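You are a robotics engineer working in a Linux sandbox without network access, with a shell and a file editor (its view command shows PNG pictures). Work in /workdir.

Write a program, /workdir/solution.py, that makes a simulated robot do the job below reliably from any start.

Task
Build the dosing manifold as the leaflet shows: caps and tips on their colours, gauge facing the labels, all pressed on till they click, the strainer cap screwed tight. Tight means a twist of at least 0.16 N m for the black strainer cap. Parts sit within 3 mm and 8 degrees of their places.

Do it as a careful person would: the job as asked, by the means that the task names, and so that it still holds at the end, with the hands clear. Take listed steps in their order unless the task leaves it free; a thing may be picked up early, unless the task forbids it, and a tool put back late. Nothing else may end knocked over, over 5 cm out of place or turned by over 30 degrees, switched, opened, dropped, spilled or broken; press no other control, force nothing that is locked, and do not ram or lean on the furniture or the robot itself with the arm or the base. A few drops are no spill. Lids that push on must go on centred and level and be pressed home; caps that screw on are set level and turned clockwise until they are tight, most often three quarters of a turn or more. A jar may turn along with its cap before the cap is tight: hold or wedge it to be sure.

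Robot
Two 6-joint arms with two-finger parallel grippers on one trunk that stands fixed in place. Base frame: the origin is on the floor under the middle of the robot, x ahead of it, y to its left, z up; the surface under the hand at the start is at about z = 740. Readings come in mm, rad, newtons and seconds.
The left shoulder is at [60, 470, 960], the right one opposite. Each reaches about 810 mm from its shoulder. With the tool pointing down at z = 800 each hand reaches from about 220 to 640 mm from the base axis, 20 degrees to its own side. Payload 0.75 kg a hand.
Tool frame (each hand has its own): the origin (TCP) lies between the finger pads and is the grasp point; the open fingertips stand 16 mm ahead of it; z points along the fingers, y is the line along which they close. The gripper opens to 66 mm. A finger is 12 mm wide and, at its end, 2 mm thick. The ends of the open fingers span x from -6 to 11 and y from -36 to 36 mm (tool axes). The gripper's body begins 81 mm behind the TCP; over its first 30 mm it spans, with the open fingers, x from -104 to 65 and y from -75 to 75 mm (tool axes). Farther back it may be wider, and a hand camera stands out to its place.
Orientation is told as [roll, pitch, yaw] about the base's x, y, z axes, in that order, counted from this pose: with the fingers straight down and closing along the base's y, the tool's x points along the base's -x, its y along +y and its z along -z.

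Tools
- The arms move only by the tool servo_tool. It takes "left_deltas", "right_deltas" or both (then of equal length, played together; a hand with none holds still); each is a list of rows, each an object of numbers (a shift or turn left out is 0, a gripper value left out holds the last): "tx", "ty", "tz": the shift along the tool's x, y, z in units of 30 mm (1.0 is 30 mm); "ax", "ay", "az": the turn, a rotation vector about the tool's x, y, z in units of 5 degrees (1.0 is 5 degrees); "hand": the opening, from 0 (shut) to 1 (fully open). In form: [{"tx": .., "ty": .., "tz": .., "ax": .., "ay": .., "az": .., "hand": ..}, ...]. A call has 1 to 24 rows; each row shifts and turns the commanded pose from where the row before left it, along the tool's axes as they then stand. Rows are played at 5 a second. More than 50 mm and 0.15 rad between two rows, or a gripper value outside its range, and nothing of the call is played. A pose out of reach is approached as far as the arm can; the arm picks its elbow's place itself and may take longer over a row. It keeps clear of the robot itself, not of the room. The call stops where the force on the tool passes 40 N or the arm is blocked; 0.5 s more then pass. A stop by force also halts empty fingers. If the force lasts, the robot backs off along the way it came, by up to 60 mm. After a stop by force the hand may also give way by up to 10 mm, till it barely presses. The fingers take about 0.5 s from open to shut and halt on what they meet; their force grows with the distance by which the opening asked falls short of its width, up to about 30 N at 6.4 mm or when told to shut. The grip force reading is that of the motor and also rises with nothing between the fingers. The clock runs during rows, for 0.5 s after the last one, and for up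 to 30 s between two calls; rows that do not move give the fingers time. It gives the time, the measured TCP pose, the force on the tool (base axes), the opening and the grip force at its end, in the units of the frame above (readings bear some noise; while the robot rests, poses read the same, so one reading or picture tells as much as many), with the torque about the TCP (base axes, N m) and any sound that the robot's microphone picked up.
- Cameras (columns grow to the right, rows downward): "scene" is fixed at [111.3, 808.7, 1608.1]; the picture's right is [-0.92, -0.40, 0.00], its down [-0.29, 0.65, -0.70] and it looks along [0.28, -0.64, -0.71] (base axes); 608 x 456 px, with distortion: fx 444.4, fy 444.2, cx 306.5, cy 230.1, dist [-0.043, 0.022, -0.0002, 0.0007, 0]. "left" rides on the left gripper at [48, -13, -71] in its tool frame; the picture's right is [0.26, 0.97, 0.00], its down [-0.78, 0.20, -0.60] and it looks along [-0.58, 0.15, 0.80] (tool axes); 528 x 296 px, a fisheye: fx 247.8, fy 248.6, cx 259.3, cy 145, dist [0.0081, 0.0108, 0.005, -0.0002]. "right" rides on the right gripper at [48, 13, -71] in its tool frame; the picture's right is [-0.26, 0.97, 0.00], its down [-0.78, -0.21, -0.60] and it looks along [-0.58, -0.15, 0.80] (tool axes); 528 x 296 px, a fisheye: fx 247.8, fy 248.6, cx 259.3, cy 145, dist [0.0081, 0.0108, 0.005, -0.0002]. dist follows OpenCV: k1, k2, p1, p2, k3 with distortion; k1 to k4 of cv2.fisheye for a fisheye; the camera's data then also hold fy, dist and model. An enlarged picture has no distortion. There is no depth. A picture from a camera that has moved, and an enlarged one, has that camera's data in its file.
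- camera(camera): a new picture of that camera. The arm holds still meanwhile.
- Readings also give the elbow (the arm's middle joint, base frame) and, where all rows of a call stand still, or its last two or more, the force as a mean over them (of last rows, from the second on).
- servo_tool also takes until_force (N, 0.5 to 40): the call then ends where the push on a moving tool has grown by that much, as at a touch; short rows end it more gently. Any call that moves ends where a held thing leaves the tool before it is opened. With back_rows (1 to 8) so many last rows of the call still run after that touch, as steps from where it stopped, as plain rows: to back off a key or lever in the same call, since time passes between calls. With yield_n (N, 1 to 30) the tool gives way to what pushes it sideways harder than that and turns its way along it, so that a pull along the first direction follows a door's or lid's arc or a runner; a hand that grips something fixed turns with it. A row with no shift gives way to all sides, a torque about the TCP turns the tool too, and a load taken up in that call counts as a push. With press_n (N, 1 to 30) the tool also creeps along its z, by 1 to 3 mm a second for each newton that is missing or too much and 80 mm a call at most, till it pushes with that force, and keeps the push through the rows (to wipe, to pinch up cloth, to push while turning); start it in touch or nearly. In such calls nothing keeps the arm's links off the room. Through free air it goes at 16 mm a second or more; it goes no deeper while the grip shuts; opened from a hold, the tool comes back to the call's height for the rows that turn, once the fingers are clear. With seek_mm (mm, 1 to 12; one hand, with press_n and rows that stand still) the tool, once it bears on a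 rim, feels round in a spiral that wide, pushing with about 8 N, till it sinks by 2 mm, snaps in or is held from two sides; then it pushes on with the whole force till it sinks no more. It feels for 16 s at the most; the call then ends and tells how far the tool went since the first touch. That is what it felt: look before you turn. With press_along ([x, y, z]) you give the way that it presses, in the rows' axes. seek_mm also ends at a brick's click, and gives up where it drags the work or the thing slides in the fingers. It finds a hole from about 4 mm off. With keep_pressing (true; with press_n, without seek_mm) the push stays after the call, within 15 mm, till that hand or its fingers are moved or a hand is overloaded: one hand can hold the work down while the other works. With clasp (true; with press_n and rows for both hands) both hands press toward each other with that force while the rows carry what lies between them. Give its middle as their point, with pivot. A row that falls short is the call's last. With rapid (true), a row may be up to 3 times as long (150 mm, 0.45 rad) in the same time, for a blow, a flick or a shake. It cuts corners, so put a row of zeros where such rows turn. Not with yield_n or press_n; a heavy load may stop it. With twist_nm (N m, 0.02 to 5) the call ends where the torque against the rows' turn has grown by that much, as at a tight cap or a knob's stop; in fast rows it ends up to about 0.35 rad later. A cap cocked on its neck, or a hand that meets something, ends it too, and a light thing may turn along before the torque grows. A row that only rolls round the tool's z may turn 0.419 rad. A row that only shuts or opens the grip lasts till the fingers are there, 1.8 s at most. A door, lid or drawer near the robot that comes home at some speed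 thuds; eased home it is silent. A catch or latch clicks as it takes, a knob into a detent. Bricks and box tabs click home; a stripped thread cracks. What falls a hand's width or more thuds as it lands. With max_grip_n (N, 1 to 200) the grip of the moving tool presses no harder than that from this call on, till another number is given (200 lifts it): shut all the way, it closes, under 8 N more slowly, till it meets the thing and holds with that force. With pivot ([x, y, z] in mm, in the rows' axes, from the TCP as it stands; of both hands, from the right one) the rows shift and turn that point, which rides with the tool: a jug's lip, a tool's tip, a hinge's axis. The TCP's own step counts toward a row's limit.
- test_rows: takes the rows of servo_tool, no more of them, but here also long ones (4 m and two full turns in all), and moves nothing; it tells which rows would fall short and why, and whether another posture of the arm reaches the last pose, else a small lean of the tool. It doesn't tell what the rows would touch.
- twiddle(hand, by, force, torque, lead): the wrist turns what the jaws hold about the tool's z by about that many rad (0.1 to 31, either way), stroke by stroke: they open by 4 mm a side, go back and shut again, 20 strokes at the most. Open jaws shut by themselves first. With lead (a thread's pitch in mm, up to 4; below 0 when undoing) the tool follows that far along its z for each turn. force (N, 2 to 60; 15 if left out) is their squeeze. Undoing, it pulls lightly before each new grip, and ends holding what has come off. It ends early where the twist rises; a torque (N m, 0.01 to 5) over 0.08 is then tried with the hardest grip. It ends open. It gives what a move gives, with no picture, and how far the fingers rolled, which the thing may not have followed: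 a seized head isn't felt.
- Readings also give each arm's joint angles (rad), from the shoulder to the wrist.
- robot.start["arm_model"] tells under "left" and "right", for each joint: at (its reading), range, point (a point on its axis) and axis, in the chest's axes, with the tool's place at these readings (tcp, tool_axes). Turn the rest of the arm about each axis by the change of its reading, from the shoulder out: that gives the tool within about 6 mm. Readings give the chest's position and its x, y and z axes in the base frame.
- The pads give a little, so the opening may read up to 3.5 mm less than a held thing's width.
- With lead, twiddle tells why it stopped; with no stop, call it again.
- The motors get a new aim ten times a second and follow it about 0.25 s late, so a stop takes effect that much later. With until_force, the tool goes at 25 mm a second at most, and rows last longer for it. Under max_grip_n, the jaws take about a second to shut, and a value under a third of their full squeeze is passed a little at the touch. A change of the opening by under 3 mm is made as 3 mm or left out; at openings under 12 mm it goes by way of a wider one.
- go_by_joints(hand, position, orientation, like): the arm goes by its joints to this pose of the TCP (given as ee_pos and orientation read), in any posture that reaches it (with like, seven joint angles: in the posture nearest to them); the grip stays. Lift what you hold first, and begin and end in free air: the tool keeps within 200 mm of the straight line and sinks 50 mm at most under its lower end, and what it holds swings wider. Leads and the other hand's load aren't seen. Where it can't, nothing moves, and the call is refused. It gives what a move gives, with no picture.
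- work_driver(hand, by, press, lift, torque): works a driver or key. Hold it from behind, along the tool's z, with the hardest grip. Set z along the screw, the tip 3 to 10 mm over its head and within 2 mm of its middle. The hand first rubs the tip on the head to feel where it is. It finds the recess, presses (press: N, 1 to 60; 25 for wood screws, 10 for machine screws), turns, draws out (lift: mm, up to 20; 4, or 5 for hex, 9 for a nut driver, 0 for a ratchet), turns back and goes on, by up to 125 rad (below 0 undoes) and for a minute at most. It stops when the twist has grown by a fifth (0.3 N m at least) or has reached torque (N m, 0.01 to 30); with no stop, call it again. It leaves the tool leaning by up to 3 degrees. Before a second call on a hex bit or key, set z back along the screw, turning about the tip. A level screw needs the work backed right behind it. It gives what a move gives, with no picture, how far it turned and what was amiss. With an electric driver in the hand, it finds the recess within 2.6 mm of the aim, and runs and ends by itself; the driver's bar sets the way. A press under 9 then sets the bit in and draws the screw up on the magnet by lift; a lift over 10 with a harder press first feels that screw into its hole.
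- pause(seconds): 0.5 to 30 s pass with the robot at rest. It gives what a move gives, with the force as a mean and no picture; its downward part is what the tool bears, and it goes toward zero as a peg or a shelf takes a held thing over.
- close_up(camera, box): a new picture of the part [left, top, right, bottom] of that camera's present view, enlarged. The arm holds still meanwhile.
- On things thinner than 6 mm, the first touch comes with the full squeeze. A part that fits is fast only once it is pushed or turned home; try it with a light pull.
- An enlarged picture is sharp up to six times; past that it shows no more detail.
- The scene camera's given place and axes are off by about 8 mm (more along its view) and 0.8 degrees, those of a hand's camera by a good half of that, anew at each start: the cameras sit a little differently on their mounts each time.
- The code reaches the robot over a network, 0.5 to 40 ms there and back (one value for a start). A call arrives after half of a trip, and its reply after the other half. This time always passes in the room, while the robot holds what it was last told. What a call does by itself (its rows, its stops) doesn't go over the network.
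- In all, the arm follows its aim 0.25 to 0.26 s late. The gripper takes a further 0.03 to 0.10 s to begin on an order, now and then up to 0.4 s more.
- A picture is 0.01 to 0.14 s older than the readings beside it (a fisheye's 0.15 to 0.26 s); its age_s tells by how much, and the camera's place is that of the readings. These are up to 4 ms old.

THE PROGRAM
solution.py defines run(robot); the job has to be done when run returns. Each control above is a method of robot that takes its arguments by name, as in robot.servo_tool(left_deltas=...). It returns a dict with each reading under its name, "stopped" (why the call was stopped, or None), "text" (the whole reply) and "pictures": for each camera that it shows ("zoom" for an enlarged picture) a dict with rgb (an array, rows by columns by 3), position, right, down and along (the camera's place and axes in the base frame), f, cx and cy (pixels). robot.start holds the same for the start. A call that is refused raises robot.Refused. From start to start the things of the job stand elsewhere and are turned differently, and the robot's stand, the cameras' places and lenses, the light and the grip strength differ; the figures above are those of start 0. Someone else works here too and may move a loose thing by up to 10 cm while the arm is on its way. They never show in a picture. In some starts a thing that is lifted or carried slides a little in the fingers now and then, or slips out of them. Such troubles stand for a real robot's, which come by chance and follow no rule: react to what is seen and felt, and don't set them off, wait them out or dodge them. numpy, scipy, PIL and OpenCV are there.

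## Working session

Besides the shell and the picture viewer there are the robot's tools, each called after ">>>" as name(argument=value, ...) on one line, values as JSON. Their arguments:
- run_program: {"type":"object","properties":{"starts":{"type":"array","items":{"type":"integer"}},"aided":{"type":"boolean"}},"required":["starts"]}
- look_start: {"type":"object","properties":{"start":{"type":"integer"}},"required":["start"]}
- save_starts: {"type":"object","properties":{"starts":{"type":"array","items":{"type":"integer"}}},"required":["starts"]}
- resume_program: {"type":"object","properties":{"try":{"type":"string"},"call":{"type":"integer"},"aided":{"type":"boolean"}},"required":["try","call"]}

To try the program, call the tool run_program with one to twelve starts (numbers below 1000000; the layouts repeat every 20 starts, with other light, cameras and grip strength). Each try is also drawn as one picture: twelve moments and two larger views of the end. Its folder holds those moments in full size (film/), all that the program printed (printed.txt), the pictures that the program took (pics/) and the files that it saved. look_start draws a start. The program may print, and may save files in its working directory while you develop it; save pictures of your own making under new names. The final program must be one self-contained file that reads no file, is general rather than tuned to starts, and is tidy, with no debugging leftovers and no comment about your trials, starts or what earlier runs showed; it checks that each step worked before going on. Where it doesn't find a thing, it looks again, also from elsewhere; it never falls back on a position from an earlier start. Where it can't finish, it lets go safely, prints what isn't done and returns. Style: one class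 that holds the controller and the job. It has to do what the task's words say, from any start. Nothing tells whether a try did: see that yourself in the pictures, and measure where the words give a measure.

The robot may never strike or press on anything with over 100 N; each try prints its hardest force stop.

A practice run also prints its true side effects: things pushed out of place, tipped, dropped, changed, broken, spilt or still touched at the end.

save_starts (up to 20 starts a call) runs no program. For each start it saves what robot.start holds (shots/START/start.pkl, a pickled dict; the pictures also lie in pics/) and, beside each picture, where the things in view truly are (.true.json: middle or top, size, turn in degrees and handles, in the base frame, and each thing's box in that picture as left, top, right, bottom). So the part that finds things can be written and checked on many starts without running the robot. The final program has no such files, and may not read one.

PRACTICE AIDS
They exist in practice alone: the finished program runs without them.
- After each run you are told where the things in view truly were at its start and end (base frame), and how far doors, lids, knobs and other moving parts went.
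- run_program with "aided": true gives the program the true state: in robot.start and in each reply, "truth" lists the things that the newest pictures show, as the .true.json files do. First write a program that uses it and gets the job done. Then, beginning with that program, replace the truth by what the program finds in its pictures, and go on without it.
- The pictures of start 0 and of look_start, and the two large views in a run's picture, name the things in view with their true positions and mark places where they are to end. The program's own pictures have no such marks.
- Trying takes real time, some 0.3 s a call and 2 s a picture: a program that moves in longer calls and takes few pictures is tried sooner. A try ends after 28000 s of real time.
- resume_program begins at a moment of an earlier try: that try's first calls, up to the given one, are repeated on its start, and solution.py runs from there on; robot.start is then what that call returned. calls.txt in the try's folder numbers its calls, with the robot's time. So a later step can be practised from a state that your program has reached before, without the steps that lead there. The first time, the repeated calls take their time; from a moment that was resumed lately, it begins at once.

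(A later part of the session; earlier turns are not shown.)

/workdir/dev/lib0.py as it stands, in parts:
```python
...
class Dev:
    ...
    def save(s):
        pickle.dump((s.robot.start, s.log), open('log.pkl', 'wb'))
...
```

```bash
cd /workdir/dev; cat lib0.py vis0.py
```

```text
import numpy as np, time, pickle
from scipy.spatial.transform import Rotation as Rot
R0 = np.diag([-1., 1., -1.])
SH = {'left': np.array([60., 470., 960.]), 'right': np.array([60., -470., 960.])}
def rv(v): return Rot.from_rotvec(v).as_matrix()
def lg(R): return Rot.from_matrix(R).as_rotvec()
def T_of(R, p):
    T = np.eye(4); T[:3, :3] = R; T[:3, 3] = p; return T
def read_pose(r, h):
    return T_of(Rot.from_euler('xyz', r[h + '_orientation']).as_matrix() @ R0, r[h + '_ee_pos'])
def read_q(r, h):
    q = np.array(r[h + '_joint angles'], float)[[0, 1, 3, 4, 5, 6]]
    return q * ([-1, 1, 1, -1, 1, -1] if h == 'left' else 1)
def fk(q, h, jac=False):
    R = np.eye(3); p = SH[h].copy(); ax = []; pt = []
    steps = [((0,0,1),(0,0,0)), ((0,1,0),(60,0,300)), ((0,1,0),(0,0,200)), ((0,0,1),(0,0,100)), ((0,1,0),(0,0,0)), ((0,0,1),(0,0,199.8))]
    for a, (axis, link) in zip(q, steps):
        ax.append(R @ axis); pt.append(p)
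        R = R @ rv(np.array(axis) * a); p = p + R @ link
    T = T_of(R, p)
    if not jac: return T
    J = np.array([np.r_[np.cross(a, p - c), a] for a, c in zip(ax, pt)]).T
    return T, J
def ik(T, h, q):
    q = np.array(q, float)
    for _ in range(50):
        F, J = fk(q, h, True)
        e = np.r_[T[:3, 3] - F[:3, 3], lg(T[:3, :3] @ F[:3, :3].T)]
        W = np.array([1,1,1,200,200,200.])
        if np.abs(e * W).max() < 1e-4: break
        A = J * W[:, None]
        d = np.linalg.solve(A.T @ A + 4 * np.eye(6), A.T @ (e * W))
        q += d * min(1, .3 / np.abs(d).max())
    return q
def pose(p, heading=0., tilt=0.):
    """tilt (deg) leans the fingers forward along heading (deg)."""
    return T_of(rv([0, 0, np.radians(heading)]) @ rv([0, -np.radians(tilt), 0]) @ R0, p)
def radial(h, p):
    d = np.array(p[:2]) - SH[h][:2]; return np.degrees(np.arctan2(d[1], d[0]))
class Dev:
    def __init__(s, robot):
        s.robot = robot; s.r = robot.start; s.log = []
        s.cmd = {h: read_pose(s.r, h) for h in SH}
    def rows(s, h, Ts, step=40., turn=.12):
        out = []; A = s.cmd[h]
        for T in Ts:
            w = lg(A[:3, :3].T @ T[:3, :3]); d = T[:3, 3] - A[:3, 3]
            n = max(1, int(np.ceil(max(np.linalg.norm(d) / step, np.linalg.norm(w) / turn))))
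            R = A[:3, :3]
            for i in range(n):
                t = R.T @ d / n / 30; a = np.degrees(w / n) / 5
                out.append(dict(tx=t[0], ty=t[1], tz=t[2], ax=a[0], ay=a[1], az=a[2]))
                R = R @ rv(w / n)
            A = T
        s.cmd[h] = A.copy()
        return [{k: float(v) for k, v in r.items()} for r in out]
    def go(s, h, *Ts, hand=None, step=40., wait=0, **k):
        rows = s.rows(h, Ts, step) + [{}] * wait
        if hand is not None: rows[0]['hand'] = hand
        for i in range(0, len(rows), 24):
            s.r = s.robot.servo_tool(**{h + '_deltas': rows[i:i + 24]}, **k)
            if s.r['stopped']: print('STOPPED', s.r['stopped']); break
        s.log.append(('move', h, s.cmd[h].copy(), {k: v for k, v in s.r.items()}))
        return s.r
    def pic(s, cam):
        p = s.robot.camera(camera=cam)['pictures'][cam]; s.log.append(('pic', cam, p, s.r)); return p
    def zoom(s, cam, box):
        p = s.robot.close_up(camera=cam, box=[int(b) for b in box])['pictures']['zoom']; s.log.append(('zoom', cam, p, s.r)); return p
    def save(s):
        pickle.dump((s.robot.start, s.log), open('log.pkl', 'wb'))
def project(p, X):
    X = np.atleast_2d(X) - p['position']
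    x, y, z = X @ p['right'], X @ p['down'], X @ p['along']
    r = np.hypot(x, y) + 1e-12
    if p.get('model') == 'fisheye':
        t = np.arctan2(r, z); k = p['dist']; d = t * (1 + k[0]*t**2 + k[1]*t**4 + k[2]*t**6 + k[3]*t**8) / r
        u, v = x * d, y * d
    elif p.get('model') == 'radial':
        k = p['dist']; u, v = x / z, y / z; q = u*u + v*v; d = 1 + k[0]*q + k[1]*q*q + k[4]*q**3
        u, v = u*d + 2*k[2]*u*v + k[3]*(q + 2*u*u), v*d + k[2]*(q + 2*v*v) + 2*k[3]*u*v
    else: u, v = x / z, y / z
    return np.c_[p['f'] * u + p['cx'], p.get('fy', p['f']) * v + p['cy']]
import cv2
from scipy.ndimage import map_coordinates
# ---- pictures
LAB = np.array([[1, 1, 1] / np.sqrt(3), [1, -1, 0] / np.sqrt(2), [1, 1, -2] / np.sqrt(6)])
RGB = dict(red=(200, 40, 40), yellow=(225, 185, 35), blue=(35, 90, 200), green=(40, 150, 70), brass=(170, 120, 30), teal=(20, 110, 100))
def hue(name):
    c = LAB @ np.log(np.array(RGB[name]) + 15.); c[0] = 0
    return c / np.linalg.norm(c)
DARK, LIGHT, ANY = np.array([1., 0, 0]), np.array([-1., 0, 0]), np.zeros(3)
def inv(T):
    return T_of(T[:3, :3].T, -T[:3, :3].T @ T[:3, 3])
def app(T, P): return P @ T[:3, :3].T + T[:3, 3]
def cam_T(p):
    return T_of(Rot.from_matrix(np.c_[p['right'], p['down'], p['along']]).as_matrix(), p['position'])
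def pix(p, X):
    x, y, z = X[..., 0], X[..., 1], X[..., 2]
    r = np.hypot(x, y) + 1e-12
    if p.get('model') == 'fisheye':
        t = np.arctan2(r, z); k = p['dist']; d = t * (1 + k[0]*t**2 + k[1]*t**4 + k[2]*t**6 + k[3]*t**8) / r
    else:
        d = 1 / np.maximum(z, 1.)
        if p.get('model') == 'radial':
            k = p['dist']; q = np.minimum((r * d) ** 2, 1.5); d = d * (1 + k[0]*q + k[1]*q*q + k[4]*q**3)
    return np.stack([p['f'] * x * d + p['cx'], p.get('fy', p['f']) * y * d + p['cy']], -1)
def feat(p):
    if 'F' not in p:
        p['F'] = (np.log(cv2.GaussianBlur(p['rgb'].astype(np.float32), (0, 0), .7) + 15) @ LAB.T).astype(np.float32)
    return p['F']
def sample(F, uv):
    uv = uv.astype(np.float32); s = uv.shape[:-1]
    uv = uv.reshape(s[0], -1, 2)
    return cv2.remap(F, uv, None, cv2.INTER_LINEAR, borderMode=cv2.BORDER_REPLICATE).reshape(s + F.shape[2:])
def rim(c, r, z, eye, near, far, n=32):
    a = (np.arange(n) + .5) * 2 * np.pi / n
    O = np.c_[np.cos(a), np.sin(a), 0 * a]
    P = np.r_[c[:2], z] + r * O
    front = ((eye - P) * O).sum(1) > 0
    out = []
    for m, cue in ((front, near), (~front, far)):
        if cue is not None:
            out.append(np.c_[P, -O[:, 1], O[:, 0], 0 * a, O, np.tile(cue, (n, 1))][m])
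    return np.vstack(out)
def wall(c, r0, z0, r1, z1, eye, cue, n=8):
    e = eye[:2] - c[:2]; D = np.linalg.norm(e); k = (r1 - r0) / (z1 - z0)
    q = (r0 + k * (eye[2] - z0)) / D
    if abs(q) >= 1: return np.zeros((0, 12))
    out = []
    for s in (-1, 1):
        a = np.arctan2(e[1], e[0]) + s * np.arccos(q); O = np.array([np.cos(a), np.sin(a), 0])
        out.append(line(np.r_[c[:2], z0] + r0 * O, np.r_[c[:2], z1] + r1 * O, O, cue, n))
    return np.vstack(out)
def line(A, B, O, cue, n):
    A, B = np.array(A, float), np.array(B, float)
    t = (np.arange(n)[:, None] + .5) / n
    return np.c_[A + t * (B - A), np.tile(np.r_[(B - A) / np.linalg.norm(B - A), O, cue], (n, 1))]
def hidden(P, eye, solids):
    """solids rows: x y r z0 z1"""
    S = np.array(solids, float).reshape(-1, 5)[None]
    d = (eye - P)[:, None, :]; o = P[:, None, :2] - S[..., :2]
    a = (d[..., :2] ** 2).sum(-1) + 1e-9; b = (o * d[..., :2]).sum(-1); c = (o * o).sum(-1) - (S[..., 2] - .12) ** 2
    disc = b * b - a * c; s = np.sqrt(np.maximum(disc, 0))
    dz = np.where(abs(d[..., 2]) < 1e-9, 1e-9, d[..., 2])
    u0, u1 = (S[..., 3] + .05 - P[:, None, 2]) / dz, (S[..., 4] - .05 - P[:, None, 2]) / dz
    lo = np.maximum(np.maximum((-b - s) / a, np.minimum(u0, u1)), 0); hi = np.minimum(np.minimum((-b + s) / a, np.maximum(u0, u1)), 1)
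    return ((disc > 0) & (hi > lo)).any(1)
def frame2d(p, T, E):
    X = app(T, E[:, :3]); R = T[:3, :3]
    u = pix(p, X); t = pix(p, X + .1 * E[:, 3:6] @ R.T) - u; o = pix(p, X + .1 * E[:, 6:9] @ R.T) - u
    n = np.c_[t[:, 1], -t[:, 0]] / (np.linalg.norm(t, axis=1, keepdims=True) + 1e-12)
    n *= np.where((n * o).sum(1) < 0, -1, 1)[:, None]
    H, W = p['rgb'].shape[:2]
    ok = (X[:, 2] > 20) & (u[:, 0] > 3) & (u[:, 0] < W - 4) & (u[:, 1] > 3) & (u[:, 1] < H - 4)
    return u, n, ok
def strength(G, cue):
    return np.where(cue.any(-1), np.maximum((G * cue).sum(-1), 0), .7 * np.linalg.norm(G, axis=-1))
def match(p, u, n, cue, sig):
    m = int(2.5 * sig + 2); d = np.arange(-m - 1, m + 1.1, .5); t = np.c_[-n[:, 1], n[:, 0]]
    uv = u[:, None, None] + d[None, :, None, None] * n[:, None, None] + np.array([-1.2, 0, 1.2])[None, None, :, None] * t[:, None, None]
    V = sample(feat(p), uv).mean(2)
    S = strength((V[:, 4:] - V[:, :-4]) / 2, cue[:, None]); d = d[2:-2]
    peak = (S[:, 1:-1] >= S[:, :-2]) & (S[:, 1:-1] > S[:, 2:])
    q = S / (S + .06)
    j = (peak * (q[:, 1:-1] ** 2) * np.exp(-.5 * (d[1:-1] / (1.3 * sig)) ** 2)).argmax(1); i = np.arange(len(u))
    a, b, c = S[i, j], S[i, j + 1], S[i, j + 2]
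    off = d[j + 1] + .25 * (a - c) / np.minimum(a - 2 * b + c, -1e-9) * peak[i, j]
    return off, peak[i, j] * np.clip((b - .012) / .04, 0, 1)
def fit(p, T, edges, info=None, sigs=(8, 5, 3, 2, 1.2, 1.2), pivot=np.zeros(3)):
    T0 = T.copy(); x = np.zeros(6)
    info = np.diag(1 / np.array([20, 20, 20, .2, .2, .2]) ** 2) if info is None else info
    for sig in sigs:
        E = edges(inv(T)[:3, 3]); u, n, ok = frame2d(p, T, E); E, u, n = E[ok], u[ok], n[ok]
        if len(E) < 6: return T, 0, None
        off, w = match(p, u, n, E[:, 9:], sig); tgt = u + off[:, None] * n
        for _ in range(3):
            X = app(T, E[:, :3]); u = pix(p, X); r = ((tgt - u) * n).sum(1)
            Jx = np.stack([((pix(p, X + .01 * T[:3, k]) - u) * n).sum(1) / .01 for k in range(3)], 1)
            J = np.c_[Jx, np.cross(E[:, :3] - pivot, Jx)]
            s = max(.35, sig / 3); W = w / (1 + (r / s) ** 2) / (2 * s) ** 2
            H = J.T @ (J * W[:, None]) + info
            dx = np.linalg.solve(H, J.T @ (W * r) - info @ x); x = x + dx
            R = rv(dx[3:]); T = T @ T_of(R, dx[:3] + pivot - R @ pivot)
    return T, (w * (abs(r) < 1.)).mean(), dict(E=E, tgt=tgt, n=n, w=w, r=r, H=H)
def coarse(p, T, edges, reach, rolls=(0,), scales=(1,), step=3):
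    F = cv2.GaussianBlur(feat(p), (0, 0), step * .6)
    G = np.dstack([cv2.Sobel(F, -1, 1, 0) / 8, cv2.Sobel(F, -1, 0, 1) / 8]) * step
    g = np.arange(-reach, reach + 1, step); D = np.stack(np.meshgrid(g, g), -1).reshape(-1, 2)
    E = edges(inv(T)[:3, 3]); E = E[::max(1, len(E) // 120)]; best = (-1,)
    H, W = F.shape[:2]
    for a in rolls:
        for s in scales:
            c = app(T, E[:, :3]).mean(0)
            T1 = T_of(rv(c / np.linalg.norm(c) * a), c * (s - 1)) @ T
            u, n, ok = frame2d(p, T1, E); uv = np.rint(u[:, None] + D).astype(int)
            ins = (uv[..., 0] >= 0) & (uv[..., 0] < W) & (uv[..., 1] >= 0) & (uv[..., 1] < H)
            V = G[np.clip(uv[..., 1], 0, H - 1), np.clip(uv[..., 0], 0, W - 1)]
            S = strength(V[..., :3] * n[:, None, :1] + V[..., 3:] * n[:, None, 1:], E[:, None, 9:])
            S = (S / (S + .12) * ins).mean(0); j = S.argmax()
            if S[j] > best[0]: best = (S[j], T1, D[j], c * s)
    sc, T1, d, c = best
    u = pix(p, c); J = np.stack([(pix(p, rv(np.eye(3)[k] * 1e-3) @ c) - u) / 1e-3 for k in range(3)], 1)
    w = np.zeros(3)
    for _ in range(4): w += np.linalg.pinv(J, 1e-2) @ (u + d - pix(p, rv(w) @ c))
    return T_of(rv(w), np.zeros(3)) @ T1, sc
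def draw(p, T, E, im=None, k=2, col=(255, 0, 255)):
    im = cv2.resize(p['rgb'], None, fx=k, fy=k, interpolation=cv2.INTER_CUBIC) if im is None else im
    u, n, ok = frame2d(p, T, E)
    for a in u[ok]: cv2.circle(im, tuple(np.rint(((a + .5) * k - .5) * 16).astype(int)), 16, col, -1, cv2.LINE_AA, 4)
    return im
```

```bash
cd /workdir/dev; cat mod0.py ctl0.py e5.py
```

```text
COL = ['red', 'yellow', 'blue', 'green']
def station(c, row): return np.array([23. * row, 56. * (1 - COL.index(c)) if c in COL else 112.])
def fingers(w):
    E = []
    for s in (-1, 1):
        y = s * w / 2
        E += [line([0, y, 16], [-16.47, y + s * 4.52, -30], [-1, -s * 3, 0], DARK, 24), line([9.8, y, 16], [0, y, 16], [0, -s * 3, 1], DARK, 8),
              line([9.64, y + s * 2, 16], [19.12, y + s * 21.7, -30], [1, 0, 0], DARK, 24)[:16]]
    return np.vstack(E)
def finger_mask(p, T, w):
    m = np.zeros(p['rgb'].shape[:2], np.uint8)
    for s in (-1, 1):
        P = np.array([[0, 0, 16], [9.8, 0, 16], [9.7, 2, 16], [-22, 6, -45], [19, 6, -45], [22, 28, -45], [-22, 28, -45]]) * [1, s, 1] + [0, s * w / 2, 0]
        cv2.fillConvexPoly(m, cv2.convexHull(np.rint(pix(p, app(T, P))).astype(np.int32)), 1)
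    return cv2.dilate(m, np.ones((7, 7), np.uint8))
def manifold(eye):
    E = []; S = []
    for c in COL:
        s, b, h = station(c, 1), station(c, -1), -hue(c)
        E += [rim(s, 19.47, -.2, eye, h, h, 48), rim(s, 12.32, -.2, eye, -h, None), wall(s, 12.32, 0, 12.32, 18, eye, DARK - h), rim(s, 8.46, 19, eye, DARK, DARK),
              rim(b, 9.36, -.2, eye, h, None), rim(b, 9.36, 3.2, eye, None, h), wall(b, 2.96, 4, 2.96, 12, eye, DARK - h, 4), rim(b, 2, 15.4, eye, LIGHT, None, 16)]
        S += [[*s, 12.3, 0, 18.9], [*b, 9.3, 0, 3.2], [*b, 3, 0, 14]]
    s, b, h = station('', 1), station('', -1), -hue('brass')
    E += [rim(b, 12.6, -.2, eye, h, None), wall(b, 12.6, 0, 12.6, 14, eye, h), rim(b, 9.54, 14.95, eye, DARK, DARK),
          rim(s, 9.1, -.2, eye, h, None), rim(s, 9.1, 3.2, eye, None, h), wall(s, 2.9, 4, 2.9, 12, eye, DARK, 4)]
    S += [[*b, 12.6, 0, 14.8], [*s, 9.1, 0, 3.2], [*s, 2.9, 0, 14]]
    E = np.vstack(E)
    return E[~hidden(E[:, :3], eye, S)]
def masked(p, T, edges, mask):
    def f(eye):
        E = edges(eye); u, n, ok = frame2d(p, T, E); E, u = E[ok], np.rint(u[ok]).astype(int)
        return E[mask[u[:, 1], u[:, 0]] == 0]
    return f
M0 = T_of(np.eye(3), [490, -65, 790.])
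def ready(d):
    for h, sg in (('left', 1), ('right', -1)):
        p = d.cmd[h][:3, 3].copy(); p[2] = max(p[2], 1170 if abs(p[1]) > 450 else 0) + 1
        d.go(h, pose(p, 0, 0), pose([300, sg*330, max(p[2],1050)], 0, 0), pose([300, sg*300, 950], -sg*35, 0))
def calib_mount(d, h):
    p = d.zoom(h, [110, 0, 406, 296]); w = d.r[h + '_width']; T = inv(cam_T(p)) @ read_pose(d.r, h); ed = lambda eye: fingers(w)
    T1, sc = coarse(p, T, ed, 48, (0,), (.88, .92, .96, 1, 1.04, 1.08, 1.12), 2)
    T1 = T_of(T[:3, :3], app(T1, np.array([0, 0, 10.])) - T[:3, :3] @ [0, 0, 10.])
    T2, q, m = fit(p, T1, ed, np.diag(1 / np.array([5, 5, 5, .006, .006, .006]) ** 2), sigs=(5, 3, 2, 1.2, 1.2))
    print(h, 'mount', q, inv(T2)[:3, 3].round(2), p['f']); return inv(T2)
def look_manifold(d, h, mount, guess=None):
    p = d.zoom(h, [110, 0, 406, 296]); mask = finger_mask(p, inv(mount), d.r[h + '_width'])
    R = read_pose(d.r, h); T = inv((R if guess is None else R @ guess) @ mount) @ M0
    if guess is None: T, sc = coarse(p, T, masked(p, T, manifold, mask), 72, np.radians([-6, -3, 0, 3, 6]), (.85, .92, 1, 1.08), 4)
    else: T, sc = coarse(p, T, masked(p, T, manifold, mask), 18, (0,), (1,), 3)
    for k in range(2): T, q, m = fit(p, T, masked(p, T, manifold, mask), sigs=(6, 4, 2) if k == 0 else (1.5, 1.2))
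    true = M0 @ inv(T) @ inv(mount)
    return true, inv(R) @ true, q
BAND = np.array([3.5, 15, 6, 3, 4, 4]) * 1e-3
KP = np.array([150, 200, 200, 20, 40, 20.])
def shape(kind, col=None):
    h = -hue(col) if col else None
    if kind == 'insert': return dict(r=10.2, grip=26., rims=[(10.15, 31.6, LIGHT, ANY), (10.2, 18.3, ANY, None), (3, 32, DARK, DARK)], walls=[(10.2, 19, 10.2, 31, ANY)], solids=[(10.2, 18, 31.6), (8, 0, 18)])
    if kind == 'holder': return dict(rims=[(12, 0, DARK, None)], walls=[(12, 0, 12, 7.5, DARK)], solids=[(12, 0, 8)])
    if kind == 'cap': return dict(r=16.4, grip=28., rims=[(16.35, 0, h, None), (16.3, 39.2, None, h)], walls=[(16.4, 0, 16.4, 39, h)], solids=[(16.3, 0, 39)])
    if kind == 'tip': return dict(r=7., grip=11., rims=[(6.97, 0, h, None), (6.97, 14.95, LIGHT, None), (2.65, 25.2, LIGHT, h)], walls=[(6.97, 0, 6.97, 15, h), (4.6, 18, 2.65, 25.2, h)], solids=[(6.97, 0, 14.95), (2.6, 15, 25)])
    if kind == 'strainer': return dict(r=8.75, grip=26., rims=[(8.73, 0, ANY, None), (8.5, 31, LIGHT, ANY)], walls=[(8.73, 0, 8.73, 30, ANY)], solids=[(8.7, 0, 30.9)])
    if kind == 'lid': return dict(r=17.3, grip=26., rims=[(17.2, 0, DARK, None), (17.2, 35.8, None, DARK)], walls=[(17.2, 0, 17.2, 35, DARK)], solids=[(17.2, 0, 35.8)])
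def lathe(*shapes):
    def f(eye):
        c = np.zeros(2); E = []; S = []
        for s in shapes:
            E += [rim(c, r, z, eye, a, b, 40) for r, z, a, b in s['rims']] + [wall(c, *w[:4], eye, w[4], 12) for w in s['walls']]; S += [[0, 0, *x] for x in s['solids']]
        E = np.vstack(E); return E[~hidden(E[:, :3], eye, S)]
    return f
GP = np.array([4.3, 0, 11.])
class Arm:
    def __init__(s, d, h):
        s.d, s.h = d, h; s.G = np.eye(4); s.c = np.zeros(6); s.n = 0; s.mount = None
    def sync(s, T):
        e = Rot.from_matrix(T[:3, :3] @ R0).as_euler('xyz')
        s.d.r = s.d.robot.go_by_joints(hand=s.h, position=T[:3, 3].tolist(), orientation=e.tolist()); s.d.cmd[s.h] = T.copy()
    def q(s): return ik(read_pose(s.d.r, s.h), s.h, read_q(s.d.r, s.h))
    def true(s): return read_pose(s.d.r, s.h) @ s.G
    def go(s, *Ts, learn=True, force=0., **k):
        h = s.h; q = q0 = s.q(); out = []; lag = ik(s.d.cmd[h], h, q) - q
        for T in Ts:
            g = ik(T @ inv(s.G), h, q); sg = np.clip((g - q) / .001, -1, 1); lag = s.c + sg * BAND + (1 - abs(sg)) * np.clip(lag - s.c, -BAND, BAND)
            J = fk(g, h, True)[1]
            out.append(fk(g + lag - force * J[2] / 1000 / KP, h)); last = g - q; q = g
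        r = s.d.go(h, *out, **k)
        if r['stopped']: s.d.cmd[h] = read_pose(r, h)
        elif learn:
            q1 = s.q(); e = ik(s.d.cmd[h], h, q1) - q1; moved = (abs(last) > .004) & (abs(q1 - q0) > .003)
            s.c = np.where(moved, .4 * s.c + .6 * (e - np.sign(last) * BAND), np.clip(s.c, e - BAND * 1.2, e + BAND * 1.2))
        extra = [l for l in r['text'].split('\n') if not l.startswith(('left', 'right', 'chest', 't:'))]
        err = s.true()[:3, 3] - Ts[-1][:3, 3]
        print('  go err', err.round(1), 'F', r[h + '_contact_force'], 'w', r[h + '_width'], extra or '')
        return r
    def hand(s, w, **k):
        s.d.r = r = s.d.robot.servo_tool(**{s.h + '_deltas': [{'hand': w / 66}]}, **k)
        print('  hand', r[s.h + '_width'], r[s.h + '_gripper_force'], r['stopped'], [l for l in r['text'].split('\n') if not l.startswith(('left', 'right', 'chest', 't:'))])
    def snap(s):
        s.p = s.d.zoom(s.h, [110, 0, 406, 296]); s.d.log = []; s.mask = finger_mask(s.p, inv(s.mount), s.d.r[s.h + '_width']); s.im = None
    def show(s, T, ed):
        s.im = draw(s.p, T, ed(inv(T)[:3, 3]), s.im); Image.fromarray(s.im).save('dbg%03d.jpg' % s.n, quality=90)
    def see_manifold(s, wide=False, mask=None):
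        p = s.p; T = inv(s.true() @ s.mount) @ M0; mask = s.mask if mask is None else mask
        T0 = T
        T, sc = coarse(p, T, masked(p, T, manifold, mask), 72, np.radians([-6, -3, 0, 3, 6]), (.85, .92, 1, 1.08), 4) if wide else coarse(p, T, masked(p, T, manifold, mask), 21)
        for k in range(2): T, q, m = fit(p, T, masked(p, T, manifold, mask), np.diag(1 / np.array([9, 9, 9, .03, .03, .03]) ** 2), sigs=(6, 4, 2) if k == 0 else (1.5, 1.2), pivot=inv(T)[:3, 3])
        old = s.true(); s.G = inv(read_pose(s.d.r, s.h)) @ M0 @ inv(T) @ inv(s.mount); s.show(T, masked(p, T, manifold, mask))
        print('  manifold q %.2f' % q, 'shift', (s.true() - old)[:3, 3].round(1))
    def see_part(s, pos, ed):
        p = s.p; C = s.true() @ s.mount; T = inv(C) @ T_of(np.eye(3), pos)
        T1, sc = coarse(p, T, masked(p, T, ed, s.mask), 42, (0,), (.94, 1, 1.06), 3); T = T_of(T[:3, :3], app(T1, np.array([0, 0, 15.])) - T[:3, 2] * 15)
        T, q, m = fit(p, T, masked(p, T, ed, s.mask), np.diag(1 / np.array([9, 9, 9, .015, .015, 1e-4]) ** 2), pivot=np.array([0, 0, 15.]))
        W = C @ T; s.show(T, ed); print('  part q %.2f' % q, W[:3, 3].round(1), np.degrees(W[:2, 2]).round(1)); return app(W, np.array([0, 0, 15.])) - [0, 0, 15]
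    def see_held(s, H, ed):
        p = s.p; T = inv(s.mount) @ H
        T, q, m = fit(p, T, masked(p, T, ed, s.mask), np.diag(1 / np.array([3, 3, 3, .05, .05, 1e-4]) ** 2), pivot=np.array([0, 0, 15.]))
        N = s.mount @ T; D = inv(H) @ N; s.show(T, ed); print('  held q %.2f' % q, D[:3, 3].round(1), np.degrees(D[:2, 2]).round(1), 'tool', N[:3, 3].round(1)); return N
def grip_pose(P, hg, heading, tilt):
    T = pose([0, 0, 0], heading, tilt); T[:3, 3] = np.array(P) + [0, 0, hg] - T[:3, :3] @ GP; return T
def up(T, z): T = T.copy(); T[2, 3] += z; return T
from PIL import Image
def setup(robot, hands):
    d = Dev(robot); ready(d); A = {}
    for h in hands:
        sg = 1 if h == 'left' else -1
        a = A[h] = Arm(d, h); a.sync(pose([305, sg*290, 950], -sg*35, 0)); a.mount = calib_mount(d, h)
        P = [440, -130, 910] if h == 'right' else [430, 50, 910]
        a.go(pose(P, radial(h, P), 10)); a.snap(); a.n += 1; a.see_manifold(True)
        if len(hands) > 1: a.go(pose([305, sg*290, 950], -sg*35, 0))
    return d, A
def pick(a, pos, sh, tilt, ed, heading=None):
    h = a.h; hd = radial(h, pos) if heading is None else heading; pos = np.array(pos, float)
    T = grip_pose(pos, sh['grip'], hd, tilt); U = T.copy(); U[2, 3] = 900; V = a.true(); V[2, 3] = max(V[2, 3], 890)
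    a.go(V, U, up(T, 40), hand=(2 * sh['r'] + 20) / 66); a.snap(); a.n += 1; pos = a.see_part(pos, ed)
    a.go(up(grip_pose(pos, sh['grip'], hd, tilt), 15)); a.snap(); a.n += 1; pos = a.see_part(pos, ed)
    a.go(grip_pose(pos, sh['grip'], hd, tilt)); a.snap(); a.n += 1; pos = a.see_part(pos, ed)
    a.hand(0); H = inv(a.true()) @ T_of(np.eye(3), pos)
    a.go(up(a.true(), 50), step=15); a.snap(); a.n += 1
    return a.see_held(H, lathe(sh))
def carry_pose(a, H, target, heading):
    """tool pose that stands the held part upright at target, with the tool heading as asked"""
    z = H[:3, 2]; x = np.cross([0, -1., 0], z); x /= np.linalg.norm(x); x *= -1
    Hn = T_of(np.c_[x, np.cross(z, x), z], H[:3, 3])
    return T_of(rv([0, 0, np.radians(heading)]), target) @ inv(Hn)
def held_mask(a, H, sh):
    m = a.mask.copy(); t = np.linspace(0, 6.28, 20)
    for r, z0, z1 in sh['solids']:
        P = np.vstack([np.c_[(r + .8) * np.cos(t), (r + .8) * np.sin(t), z + 0 * t] for z in (z0 - .8, z1)])
        cv2.fillConvexPoly(m, cv2.convexHull(np.rint(pix(a.p, app(inv(a.mount) @ H, P))).astype(np.int32)), 1)
    return m
def place(a, H, sh, mouth, depth):
    h = a.h; hd = radial(h, mouth); mouth = np.array(mouth, float)
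    T = carry_pose(a, H, mouth, hd); V = a.true(); V[2, 3] = T[2, 3] + 50
    a.go(V, up(T, 50), up(T, 25))
    for z in (12, 5, None):
        a.snap(); a.n += 1; H = a.see_held(H, lathe(sh)); a.see_manifold(mask=held_mask(a, H, sh))
        W = a.true() @ H; print(' off', (W[:3, 3] - mouth).round(2), np.degrees(W[:2, 2]).round(1))
        T = carry_pose(a, H, mouth, hd)
        if z: a.go(up(T, z))
    def rep():
        nonlocal H
        a.snap(); a.n += 1; H = a.see_held(H, lathe(sh)); a.see_manifold(mask=held_mask(a, H, sh))
        W = a.true() @ H; print(' off', (W[:3, 3] - mouth).round(2), np.degrees(W[:2, 2]).round(1))
    a.go(up(T, -depth), learn=False, step=8); rep()
    for F in (5, 10, 15, 20, 25, 30):
        print('press', F); r = a.go(up(T, -depth), force=F, learn=False, step=8); rep()
        if 'click' in r['text'] or r['stopped']: break
    a.go(a.true(), learn=False); a.hand(2 * sh['r'] + 12); a.snap(); a.n += 1; a.see_manifold(); a.go(up(a.true(), 50))
def run(robot):
    d, A = setup(robot, ['right']); a = A['right']
    sh = shape('insert'); H = pick(a, [615, -270, 750], sh, 25, lathe(sh, shape('holder')))
    place(a, H, sh, [513, -177, 810], 18)
```

```bash
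cd /workdir; ls runs/010_start0 runs/010_start0/pics | head -100; cat runs/010_start0/printed.txt; cat runs/010_start0/calls.txt | head -80; cat sheet.py dev/util.py
```

```text
runs/010_start0:
calls.txt
dbg001.jpg
dbg002.jpg
dbg003.jpg
dbg004.jpg
dbg005.jpg
dbg006.jpg
dbg007.jpg
dbg008.jpg
dbg009.jpg
dbg010.jpg
dbg011.jpg
dbg012.jpg
dbg013.jpg
dbg014.jpg
dbg015.jpg
dbg016.jpg
film
film.png
pics
printed.txt
solution.py

runs/010_start0/pics:
000_left.json
000_left.png
000_right.json
000_right.png
000_scene.json
000_scene.png
005_zoom.json
005_zoom.png
007_zoom.json
007_zoom.png
010_zoom.json
010_zoom.png
012_zoom.json
012_zoom.png
014_zoom.json
014_zoom.png
017_zoom.json
017_zoom.png
020_zoom.json
020_zoom.png
022_zoom.json
022_zoom.png
024_zoom.json
024_zoom.png
026_zoom.json
026_zoom.png
028_zoom.json
028_zoom.png
031_zoom.json
031_zoom.png
033_zoom.json
033_zoom.png
035_zoom.json
035_zoom.png
037_zoom.json
037_zoom.png
039_zoom.json
039_zoom.png
043_zoom.json
043_zoom.png
right mount 0.993693275953594 [ 50.33  14.91 -61.79] 336.9
  go err [ -4.4  -1.9 -12.5] F [-10.6, -9.2, -0.7] w 65.9 
  manifold q 0.96 shift [-4.1 -8.   0.5]
  go err [ 0.7 -8.7 -6. ] F [2.8, 0.5, 4.1] w 40.0 
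  part q 0.78 [ 605.3 -277.3  744.2] [-0.7  0.4]
  go err [-0.5  3.5 -3.1] F [2.4, 0.8, 4.0] w 40.0 
  part q 0.77 [ 603.7 -274.6  747.6] [-1.1  0.2]
  go err [-0.  -0.9  0.2] F [3.2, -0.5, 4.2] w 40.0 
  part q 0.84 [ 605.6 -277.4  751.2] [-1.5  0.4]
  hand 18.5 30.0 None []
  go err [-2.6  3.5 -3.1] F [1.9, 1.0, -8.3] w 18.5 
  held q 0.40 [ 1.7  1.3 -2.2] [1.1 1.3] tool [10.3 -0.3 33.1]
  go err [-1.8  4.3 -0.4] F [2.0, 1.0, 5.0] w 18.5 
  held q 0.22 [ 3.  -0.3 -2.1] [-0.5 -0.4] tool [ 8.7 -1.6 36.2]
  manifold q 0.93 shift [6.5 7.7 4.1]
 off [ 7.9  12.97 26.75] [-0.8 -1.1]
  go err [-0.1  1.1 -0.8] F [13.9, 9.5, -5.0] w 18.5 
  held q 0.25 [ 2.2 -0.1 -0.8] [-1.9  0.1] tool [ 7.2 -2.4 37.7]
  manifold q 0.90 shift [ 0.8  2.6 -2.2]
 off [2.79 4.34 8.26] [-1.8 -0.6]
  go err [-2.   0.3 -2.2] F [-10.9, -7.0, 1.0] w 18.5 
  held q 0.31 [ 0.7  0.9 -0.4] [-0.2 -1.2] tool [ 6.5 -1.8 38.5]
  manifold q 0.89 shift [-0.3 -2.4  1.4]
 off [-1.33 -1.29  3.91] [-0.6 -1. ]
  go err [ 5.   1.4 12.2] F [-7.4, -6.8, 12.4] w 18.5 
  held q 0.33 [-1.   0.2  1.3] [-1.3  1.2] tool [ 6.7 -1.2 37. ]
  manifold q 0.88 shift [-1.3 -1.3 -3. ]
 off [ 2.88  0.16 -7.49] [-1.7  0.8]
press 5
  go err [5.4 1.4 8.2] F [9.2, 4.2, 14.4] w 18.5 
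  held q 0.26 [-1.7 -0.2  2.1] [-0.8 -0.7] tool [ 7.5 -0.8 34.4]
  manifold q 0.87 shift [ 0.4  0.5 -0.3]
 off [ 3.81  1.56 -6.51] [-3.3 -0.3]
press 10
  go err [5.7 1.9 7.9] F [13.5, 6.7, 17.8] w 18.3 
  held q 0.32 [-5.3 -0.3  3.6] [ 2.1 -0.2] tool [10.9  0.7 29.2]
  manifold q 0.89 shift [0.1 0.1 0. ]
 off [-1.35  0.01 -3.29] [-1.2  0. ]
press 15
  go err [ 2.2 -0.5  5.5] F [3.8, 2.2, 26.0] w 18.8 
  held q 0.29 [2.6 0.9 0.1] [ 0.7 -0.3] tool [ 8.4  0.7 30.3]
  manifold q 0.89 shift [1.5 0.6 1. ]
 off [-1.62 -0.46 -4.64] [0.3 0.1]
press 20
  go err [-14.   -8.9 -21.3] F [2.5, 1.8, 18.9] w 13.2 
  held q 0.30 [ 3.6  0.7 -1.7] [-1.5 -0.3] tool [ 5.8  0.2 33.3]
  manifold q 0.80 shift [2.8 1.3 7.1]
 off [-15.09  -7.96 -27.64] [2.2 1.8]
press 25
  go err [-11.3  -7.5 -14.3] F [-2.9, -0.4, 15.8] w 13.2 
  held q 0.24 [ 0.2 -0.1 -0.2] [-0.2 -1.6] tool [ 5.8  0.  33.6]
  manifold q 0.71 shift [-4.  -2.  -7.3]
 off [-19.58 -10.32 -35.3 ] [3.2 0.8]
press 30
  go err [-15.3  -9.8 -21.5] F [1.7, 1.3, 12.2] w 13.0 
  held q 0.28 [-1.8 -0.1  0.8] [1.2 0.1] tool [ 7.   0.6 32.2]
  manifold q 0.75 shift [ 0.   0.2 -0.1]
 off [-21.35 -10.71 -34.43] [4.6 1. ]
  go err [-0.3 -0.1  0.2] F [6.7, 5.6, 1.3] w 13.0 
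  hand 31.9 0.1 None []
  manifold q 0.52 shift [ 0.2 -0.2 -0.3]
  go err [-0.6  0.1  5.4] F [0.0, 0.1, -7.3] w 32.1 
1 4.1 s servo_tool
2 6.9 s servo_tool
3 7.7 s go_by_joints
4 7.7 s close_up
5 9.6 s servo_tool
6 9.6 s close_up
7 12.4 s servo_tool
8 12.4 s close_up
9 13.2 s servo_tool
10 13.3 s close_up
11 14.1 s servo_tool
12 14.1 s close_up
13 15.1 s servo_tool
14 16.6 s servo_tool
15 16.7 s close_up
16 18.8 s servo_tool
17 18.9 s close_up
18 19.7 s servo_tool
19 19.7 s close_up
20 20.6 s servo_tool
21 20.6 s close_up
22 21.8 s servo_tool
23 21.8 s close_up
24 22.9 s servo_tool
25 22.9 s close_up
26 23.9 s servo_tool
27 23.9 s close_up
28 24.9 s servo_tool
29 25.0 s close_up
30 26.0 s servo_tool
31 26.0 s close_up
32 26.9 s servo_tool
33 26.9 s close_up
34 27.7 s servo_tool
35 27.7 s close_up
36 28.5 s servo_tool
37 29.5 s servo_tool
38 29.5 s close_up
39 30.5 s servo_tool
import sys
from PIL import Image
def sheet(files,out,cols=2,scale=1.0):
    ims=[Image.open(f).convert('RGB') if isinstance(f,str) else Image.fromarray(f) for f in files]
    if scale!=1: ims=[i.resize((int(i.width*scale),int(i.height*scale)),Image.LANCZOS) for i in ims]
    w=max(i.width for i in ims);h=max(i.height for i in ims)
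    rows=(len(ims)+cols-1)//cols
    W=Image.new('RGB',(w*cols,h*rows))
    for k,i in enumerate(ims): W.paste(i,(w*(k%cols),h*(k//cols)))
    W.save(out)
if __name__=='__main__':
    sheet(sys.argv[4:],sys.argv[1],int(sys.argv[2]),float(sys.argv[3]))
import json, numpy as np, cv2, pickle
from PIL import Image
from lib0 import *
def load(path):
    p = json.load(open(path.replace('.png', '.json')))
    p = {k: (np.array(v) if isinstance(v, list) else v) for k, v in p.items()}
    p['rgb'] = np.array(Image.open(path).convert('RGB')); return p
def back(p, u, v, z):
    d = p['along'] + (u - p['cx']) / p['f'] * p['right'] + (v - p['cy']) / p['f'] * p['down']
    return p['position'] + d * (z - p['position'][2]) / d[2]
```

View /workdir/start0/pics/000_scene.png

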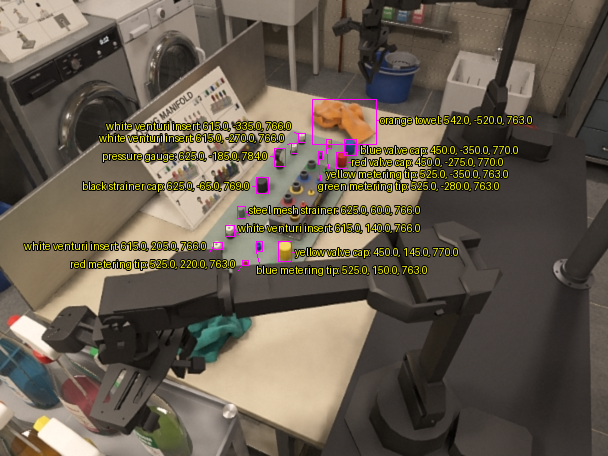

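```bash
cd /workdir; python3 sheet.py /tmp/a.png 3 1.0 runs/010_start0/pics/{010,014,017,020,024,026}_zoom.png; cat runs/010_start0/calls.txt | tail -5; ls runs/007_start10/pics | tr '\n' ' '
```

```text
35 27.7 s close_up
36 28.5 s servo_tool
37 29.5 s servo_tool
38 29.5 s close_up
39 30.5 s servo_tool
000_left.json 000_left.png 000_right.json 000_right.png 000_scene.json 000_scene.png 006_zoom.json 006_zoom.png 009_zoom.json 009_zoom.png 011_zoom.json 011_zoom.png 013_zoom.json 013_zoom.png 016_zoom.json 016_zoom.png 017_left.json 017_left.png 022_zoom.json 022_zoom.png 024_zoom.json 024_zoom.png 026_zoom.json 026_zoom.png 029_zoom.json 029_zoom.png 031_zoom.json 031_zoom.png 032_right.json 032_right.png 036_right.json 036_right.png 037_zoom.json 037_zoom.png 039_right.json 039_right.png 040_zoom.json 040_zoom.png 043_right.json 043_right.png 044_zoom.json 044_zoom.png 046_right.json 046_right.png 047_zoom.json 047_zoom.png 050_right.json 050_right.png 051_zoom.json 051_zoom.png 053_right.json 053_right.png 054_zoom.json 054_zoom.png 056_right.json 056_right.png 057_zoom.json 057_zoom.png 060_right.json 060_right.png 061_zoom.json 061_zoom.png 063_right.json 063_right.png 064_zoom.json 064_zoom.png 066_right.json 066_right.png 067_zoom.json 067_zoom.png 071_left.json 071_left.png 072_zoom.json 072_zoom.png 074_left.json 074_left.png 076_zoom.json 076_zoom.png 078_left.json 078_left.png 079_zoom.json 079_zoom.png 082_left.json 082_left.png 083_zoom.json 083_zoom.png 085_left.json 085_left.png 086_zoom.json 086_zoom.png 089_left.json 089_left.png 090_zoom.json 090_zoom.png 092_left.json 092_left.png 093_zoom.json 093_zoom.png 094_zoom.json 094_zoom.png 
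```

View /tmp/a.png

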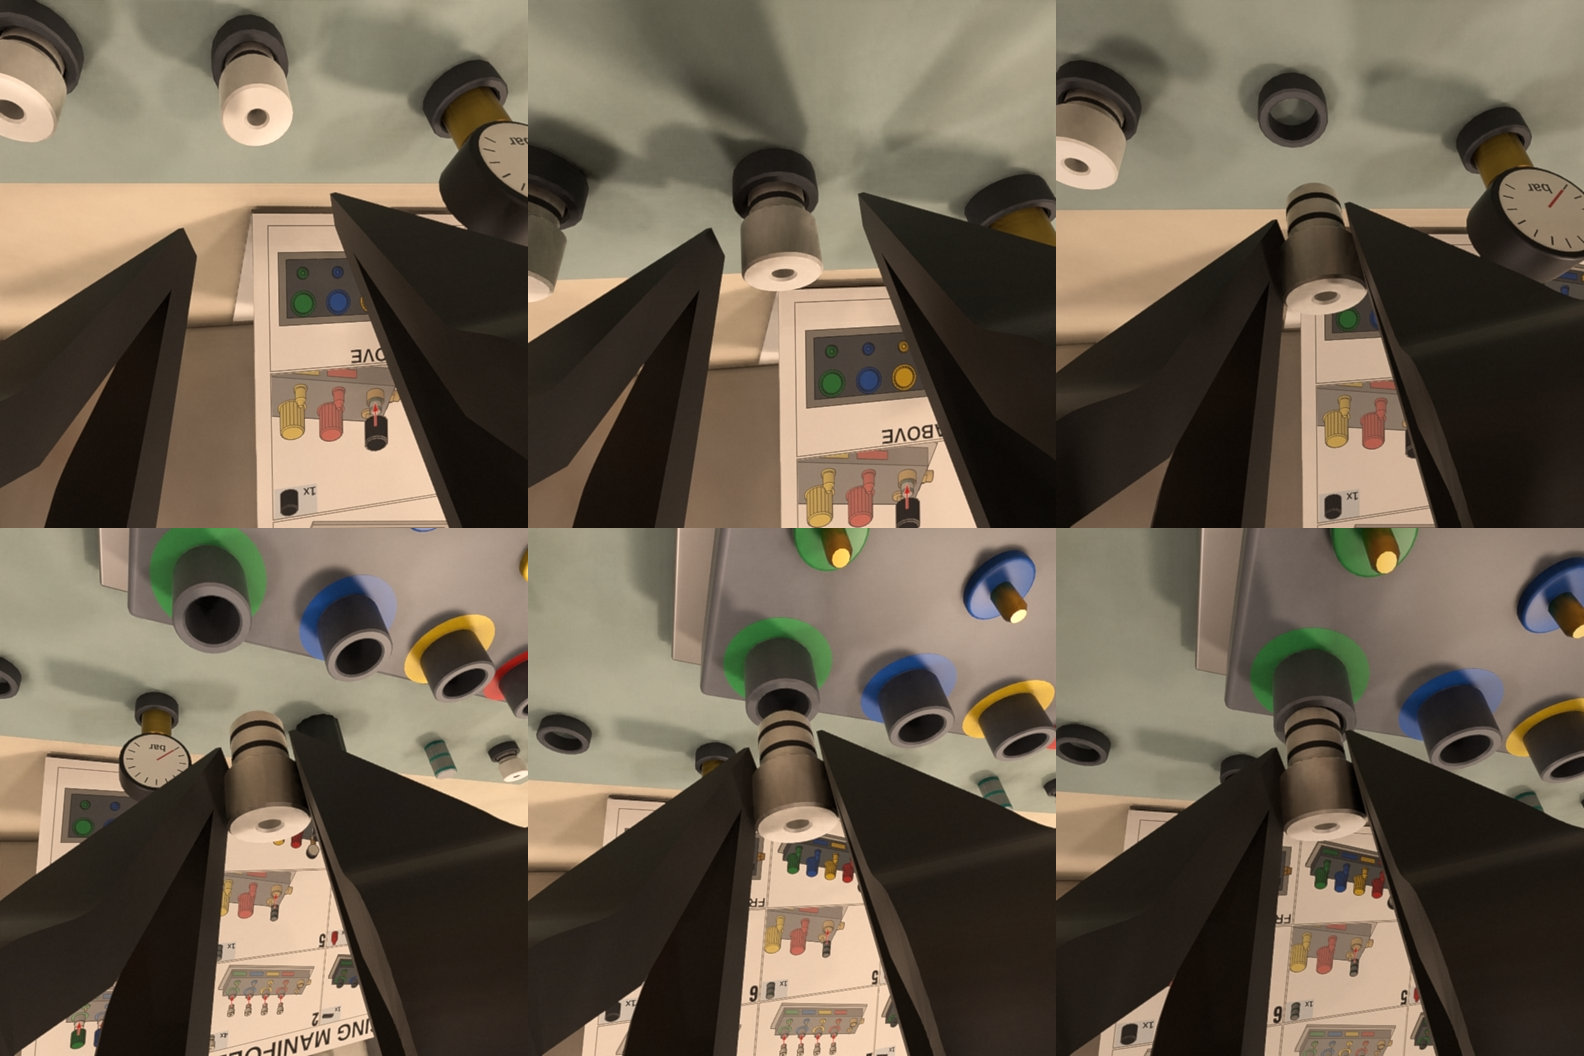

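```bash
cd /workdir; python3 - <<'E'
from PIL import Image
fs=[f'runs/010_start0/pics/{n:03d}_zoom.png' for n in (24,26,28,31,33,35)]
W=Image.new('RGB',(1560,1300))
for k,f in enumerate(fs):
    W.paste(Image.open(f).crop((160,80,360,330)).resize((520,650),Image.LANCZOS),(520*(k%3),650*(k//3)))
W.save('/tmp/a.png')
E
cat shots/0/pics/000_scene.true.json | head -c 1500; ls shots/0 shots/0/pics
```

```text
{"time_s": 0.0, "things": [{"name": "white venturi insert", "centre": [615.0, 205.0, 766.0], "size": [21.0, 21.0, 33.0], "yaw": -90.0, "tilt": 0, "foot_top_z": [750.0, 783.0], "box": [213, 242, 222, 249]}, {"name": "white venturi insert", "centre": [615.0, 140.0, 766.0], "size": [21.0, 21.0, 33.0], "yaw": -90.0, "tilt": 0, "foot_top_z": [750.0, 783.0], "box": [225, 225, 234, 236]}, {"name": "white venturi insert", "centre": [615.0, -270.0, 766.0], "size": [21.0, 21.0, 33.0], "yaw": -90.0, "tilt": 0, "foot_top_z": [750.0, 783.0], "box": [291, 143, 297, 153]}, {"name": "white venturi insert", "centre": [615.0, -335.0, 766.0], "size": [21.0, 21.0, 33.0], "yaw": -90.0, "tilt": 0, "foot_top_z": [750.0, 783.0], "box": [298, 133, 305, 142]}, {"name": "steel mesh strainer", "centre": [625.0, 60.0, 766.0], "size": [18.0, 18.0, 32.0], "yaw": -90.0, "tilt": 0, "foot_top_z": [750.0, 782.0], "box": [237, 206, 245, 218]}, {"name": "red valve cap", "centre": [450.0, -275.0, 770.0], "size": [34.0, 34.0, 41.0], "yaw": -90.0, "tilt": 0, "foot_top_z": [750.0, 791.0], "box": [336, 152, 347, 168]}, {"name": "red metering tip", "centre": [525.0, 220.0, 763.0], "size": [15.0, 15.0, 26.0], "yaw": -90.0, "tilt": 0, "foot_top_z": [750.0, 776.0], "box": [242, 260, 248, 265]}, {"name": "yellow valve cap", "centre": [450.0, 145.0, 770.0], "size": [34.0, 34.0, 41.0], "yaw": -90.0, "tilt": 0, "foot_top_z":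 [750.0, 791.0], "box": [278, 241, 291, 261]}, {"name": "yellow metering tip", "centre": [525.0, -350.shots/0:
pics
start.pkl

shots/0/pics:
000_left.json
000_left.png
000_left.true.json
000_right.json
000_right.png
000_right.true.json
000_scene.json
000_scene.png
000_scene.true.json
```

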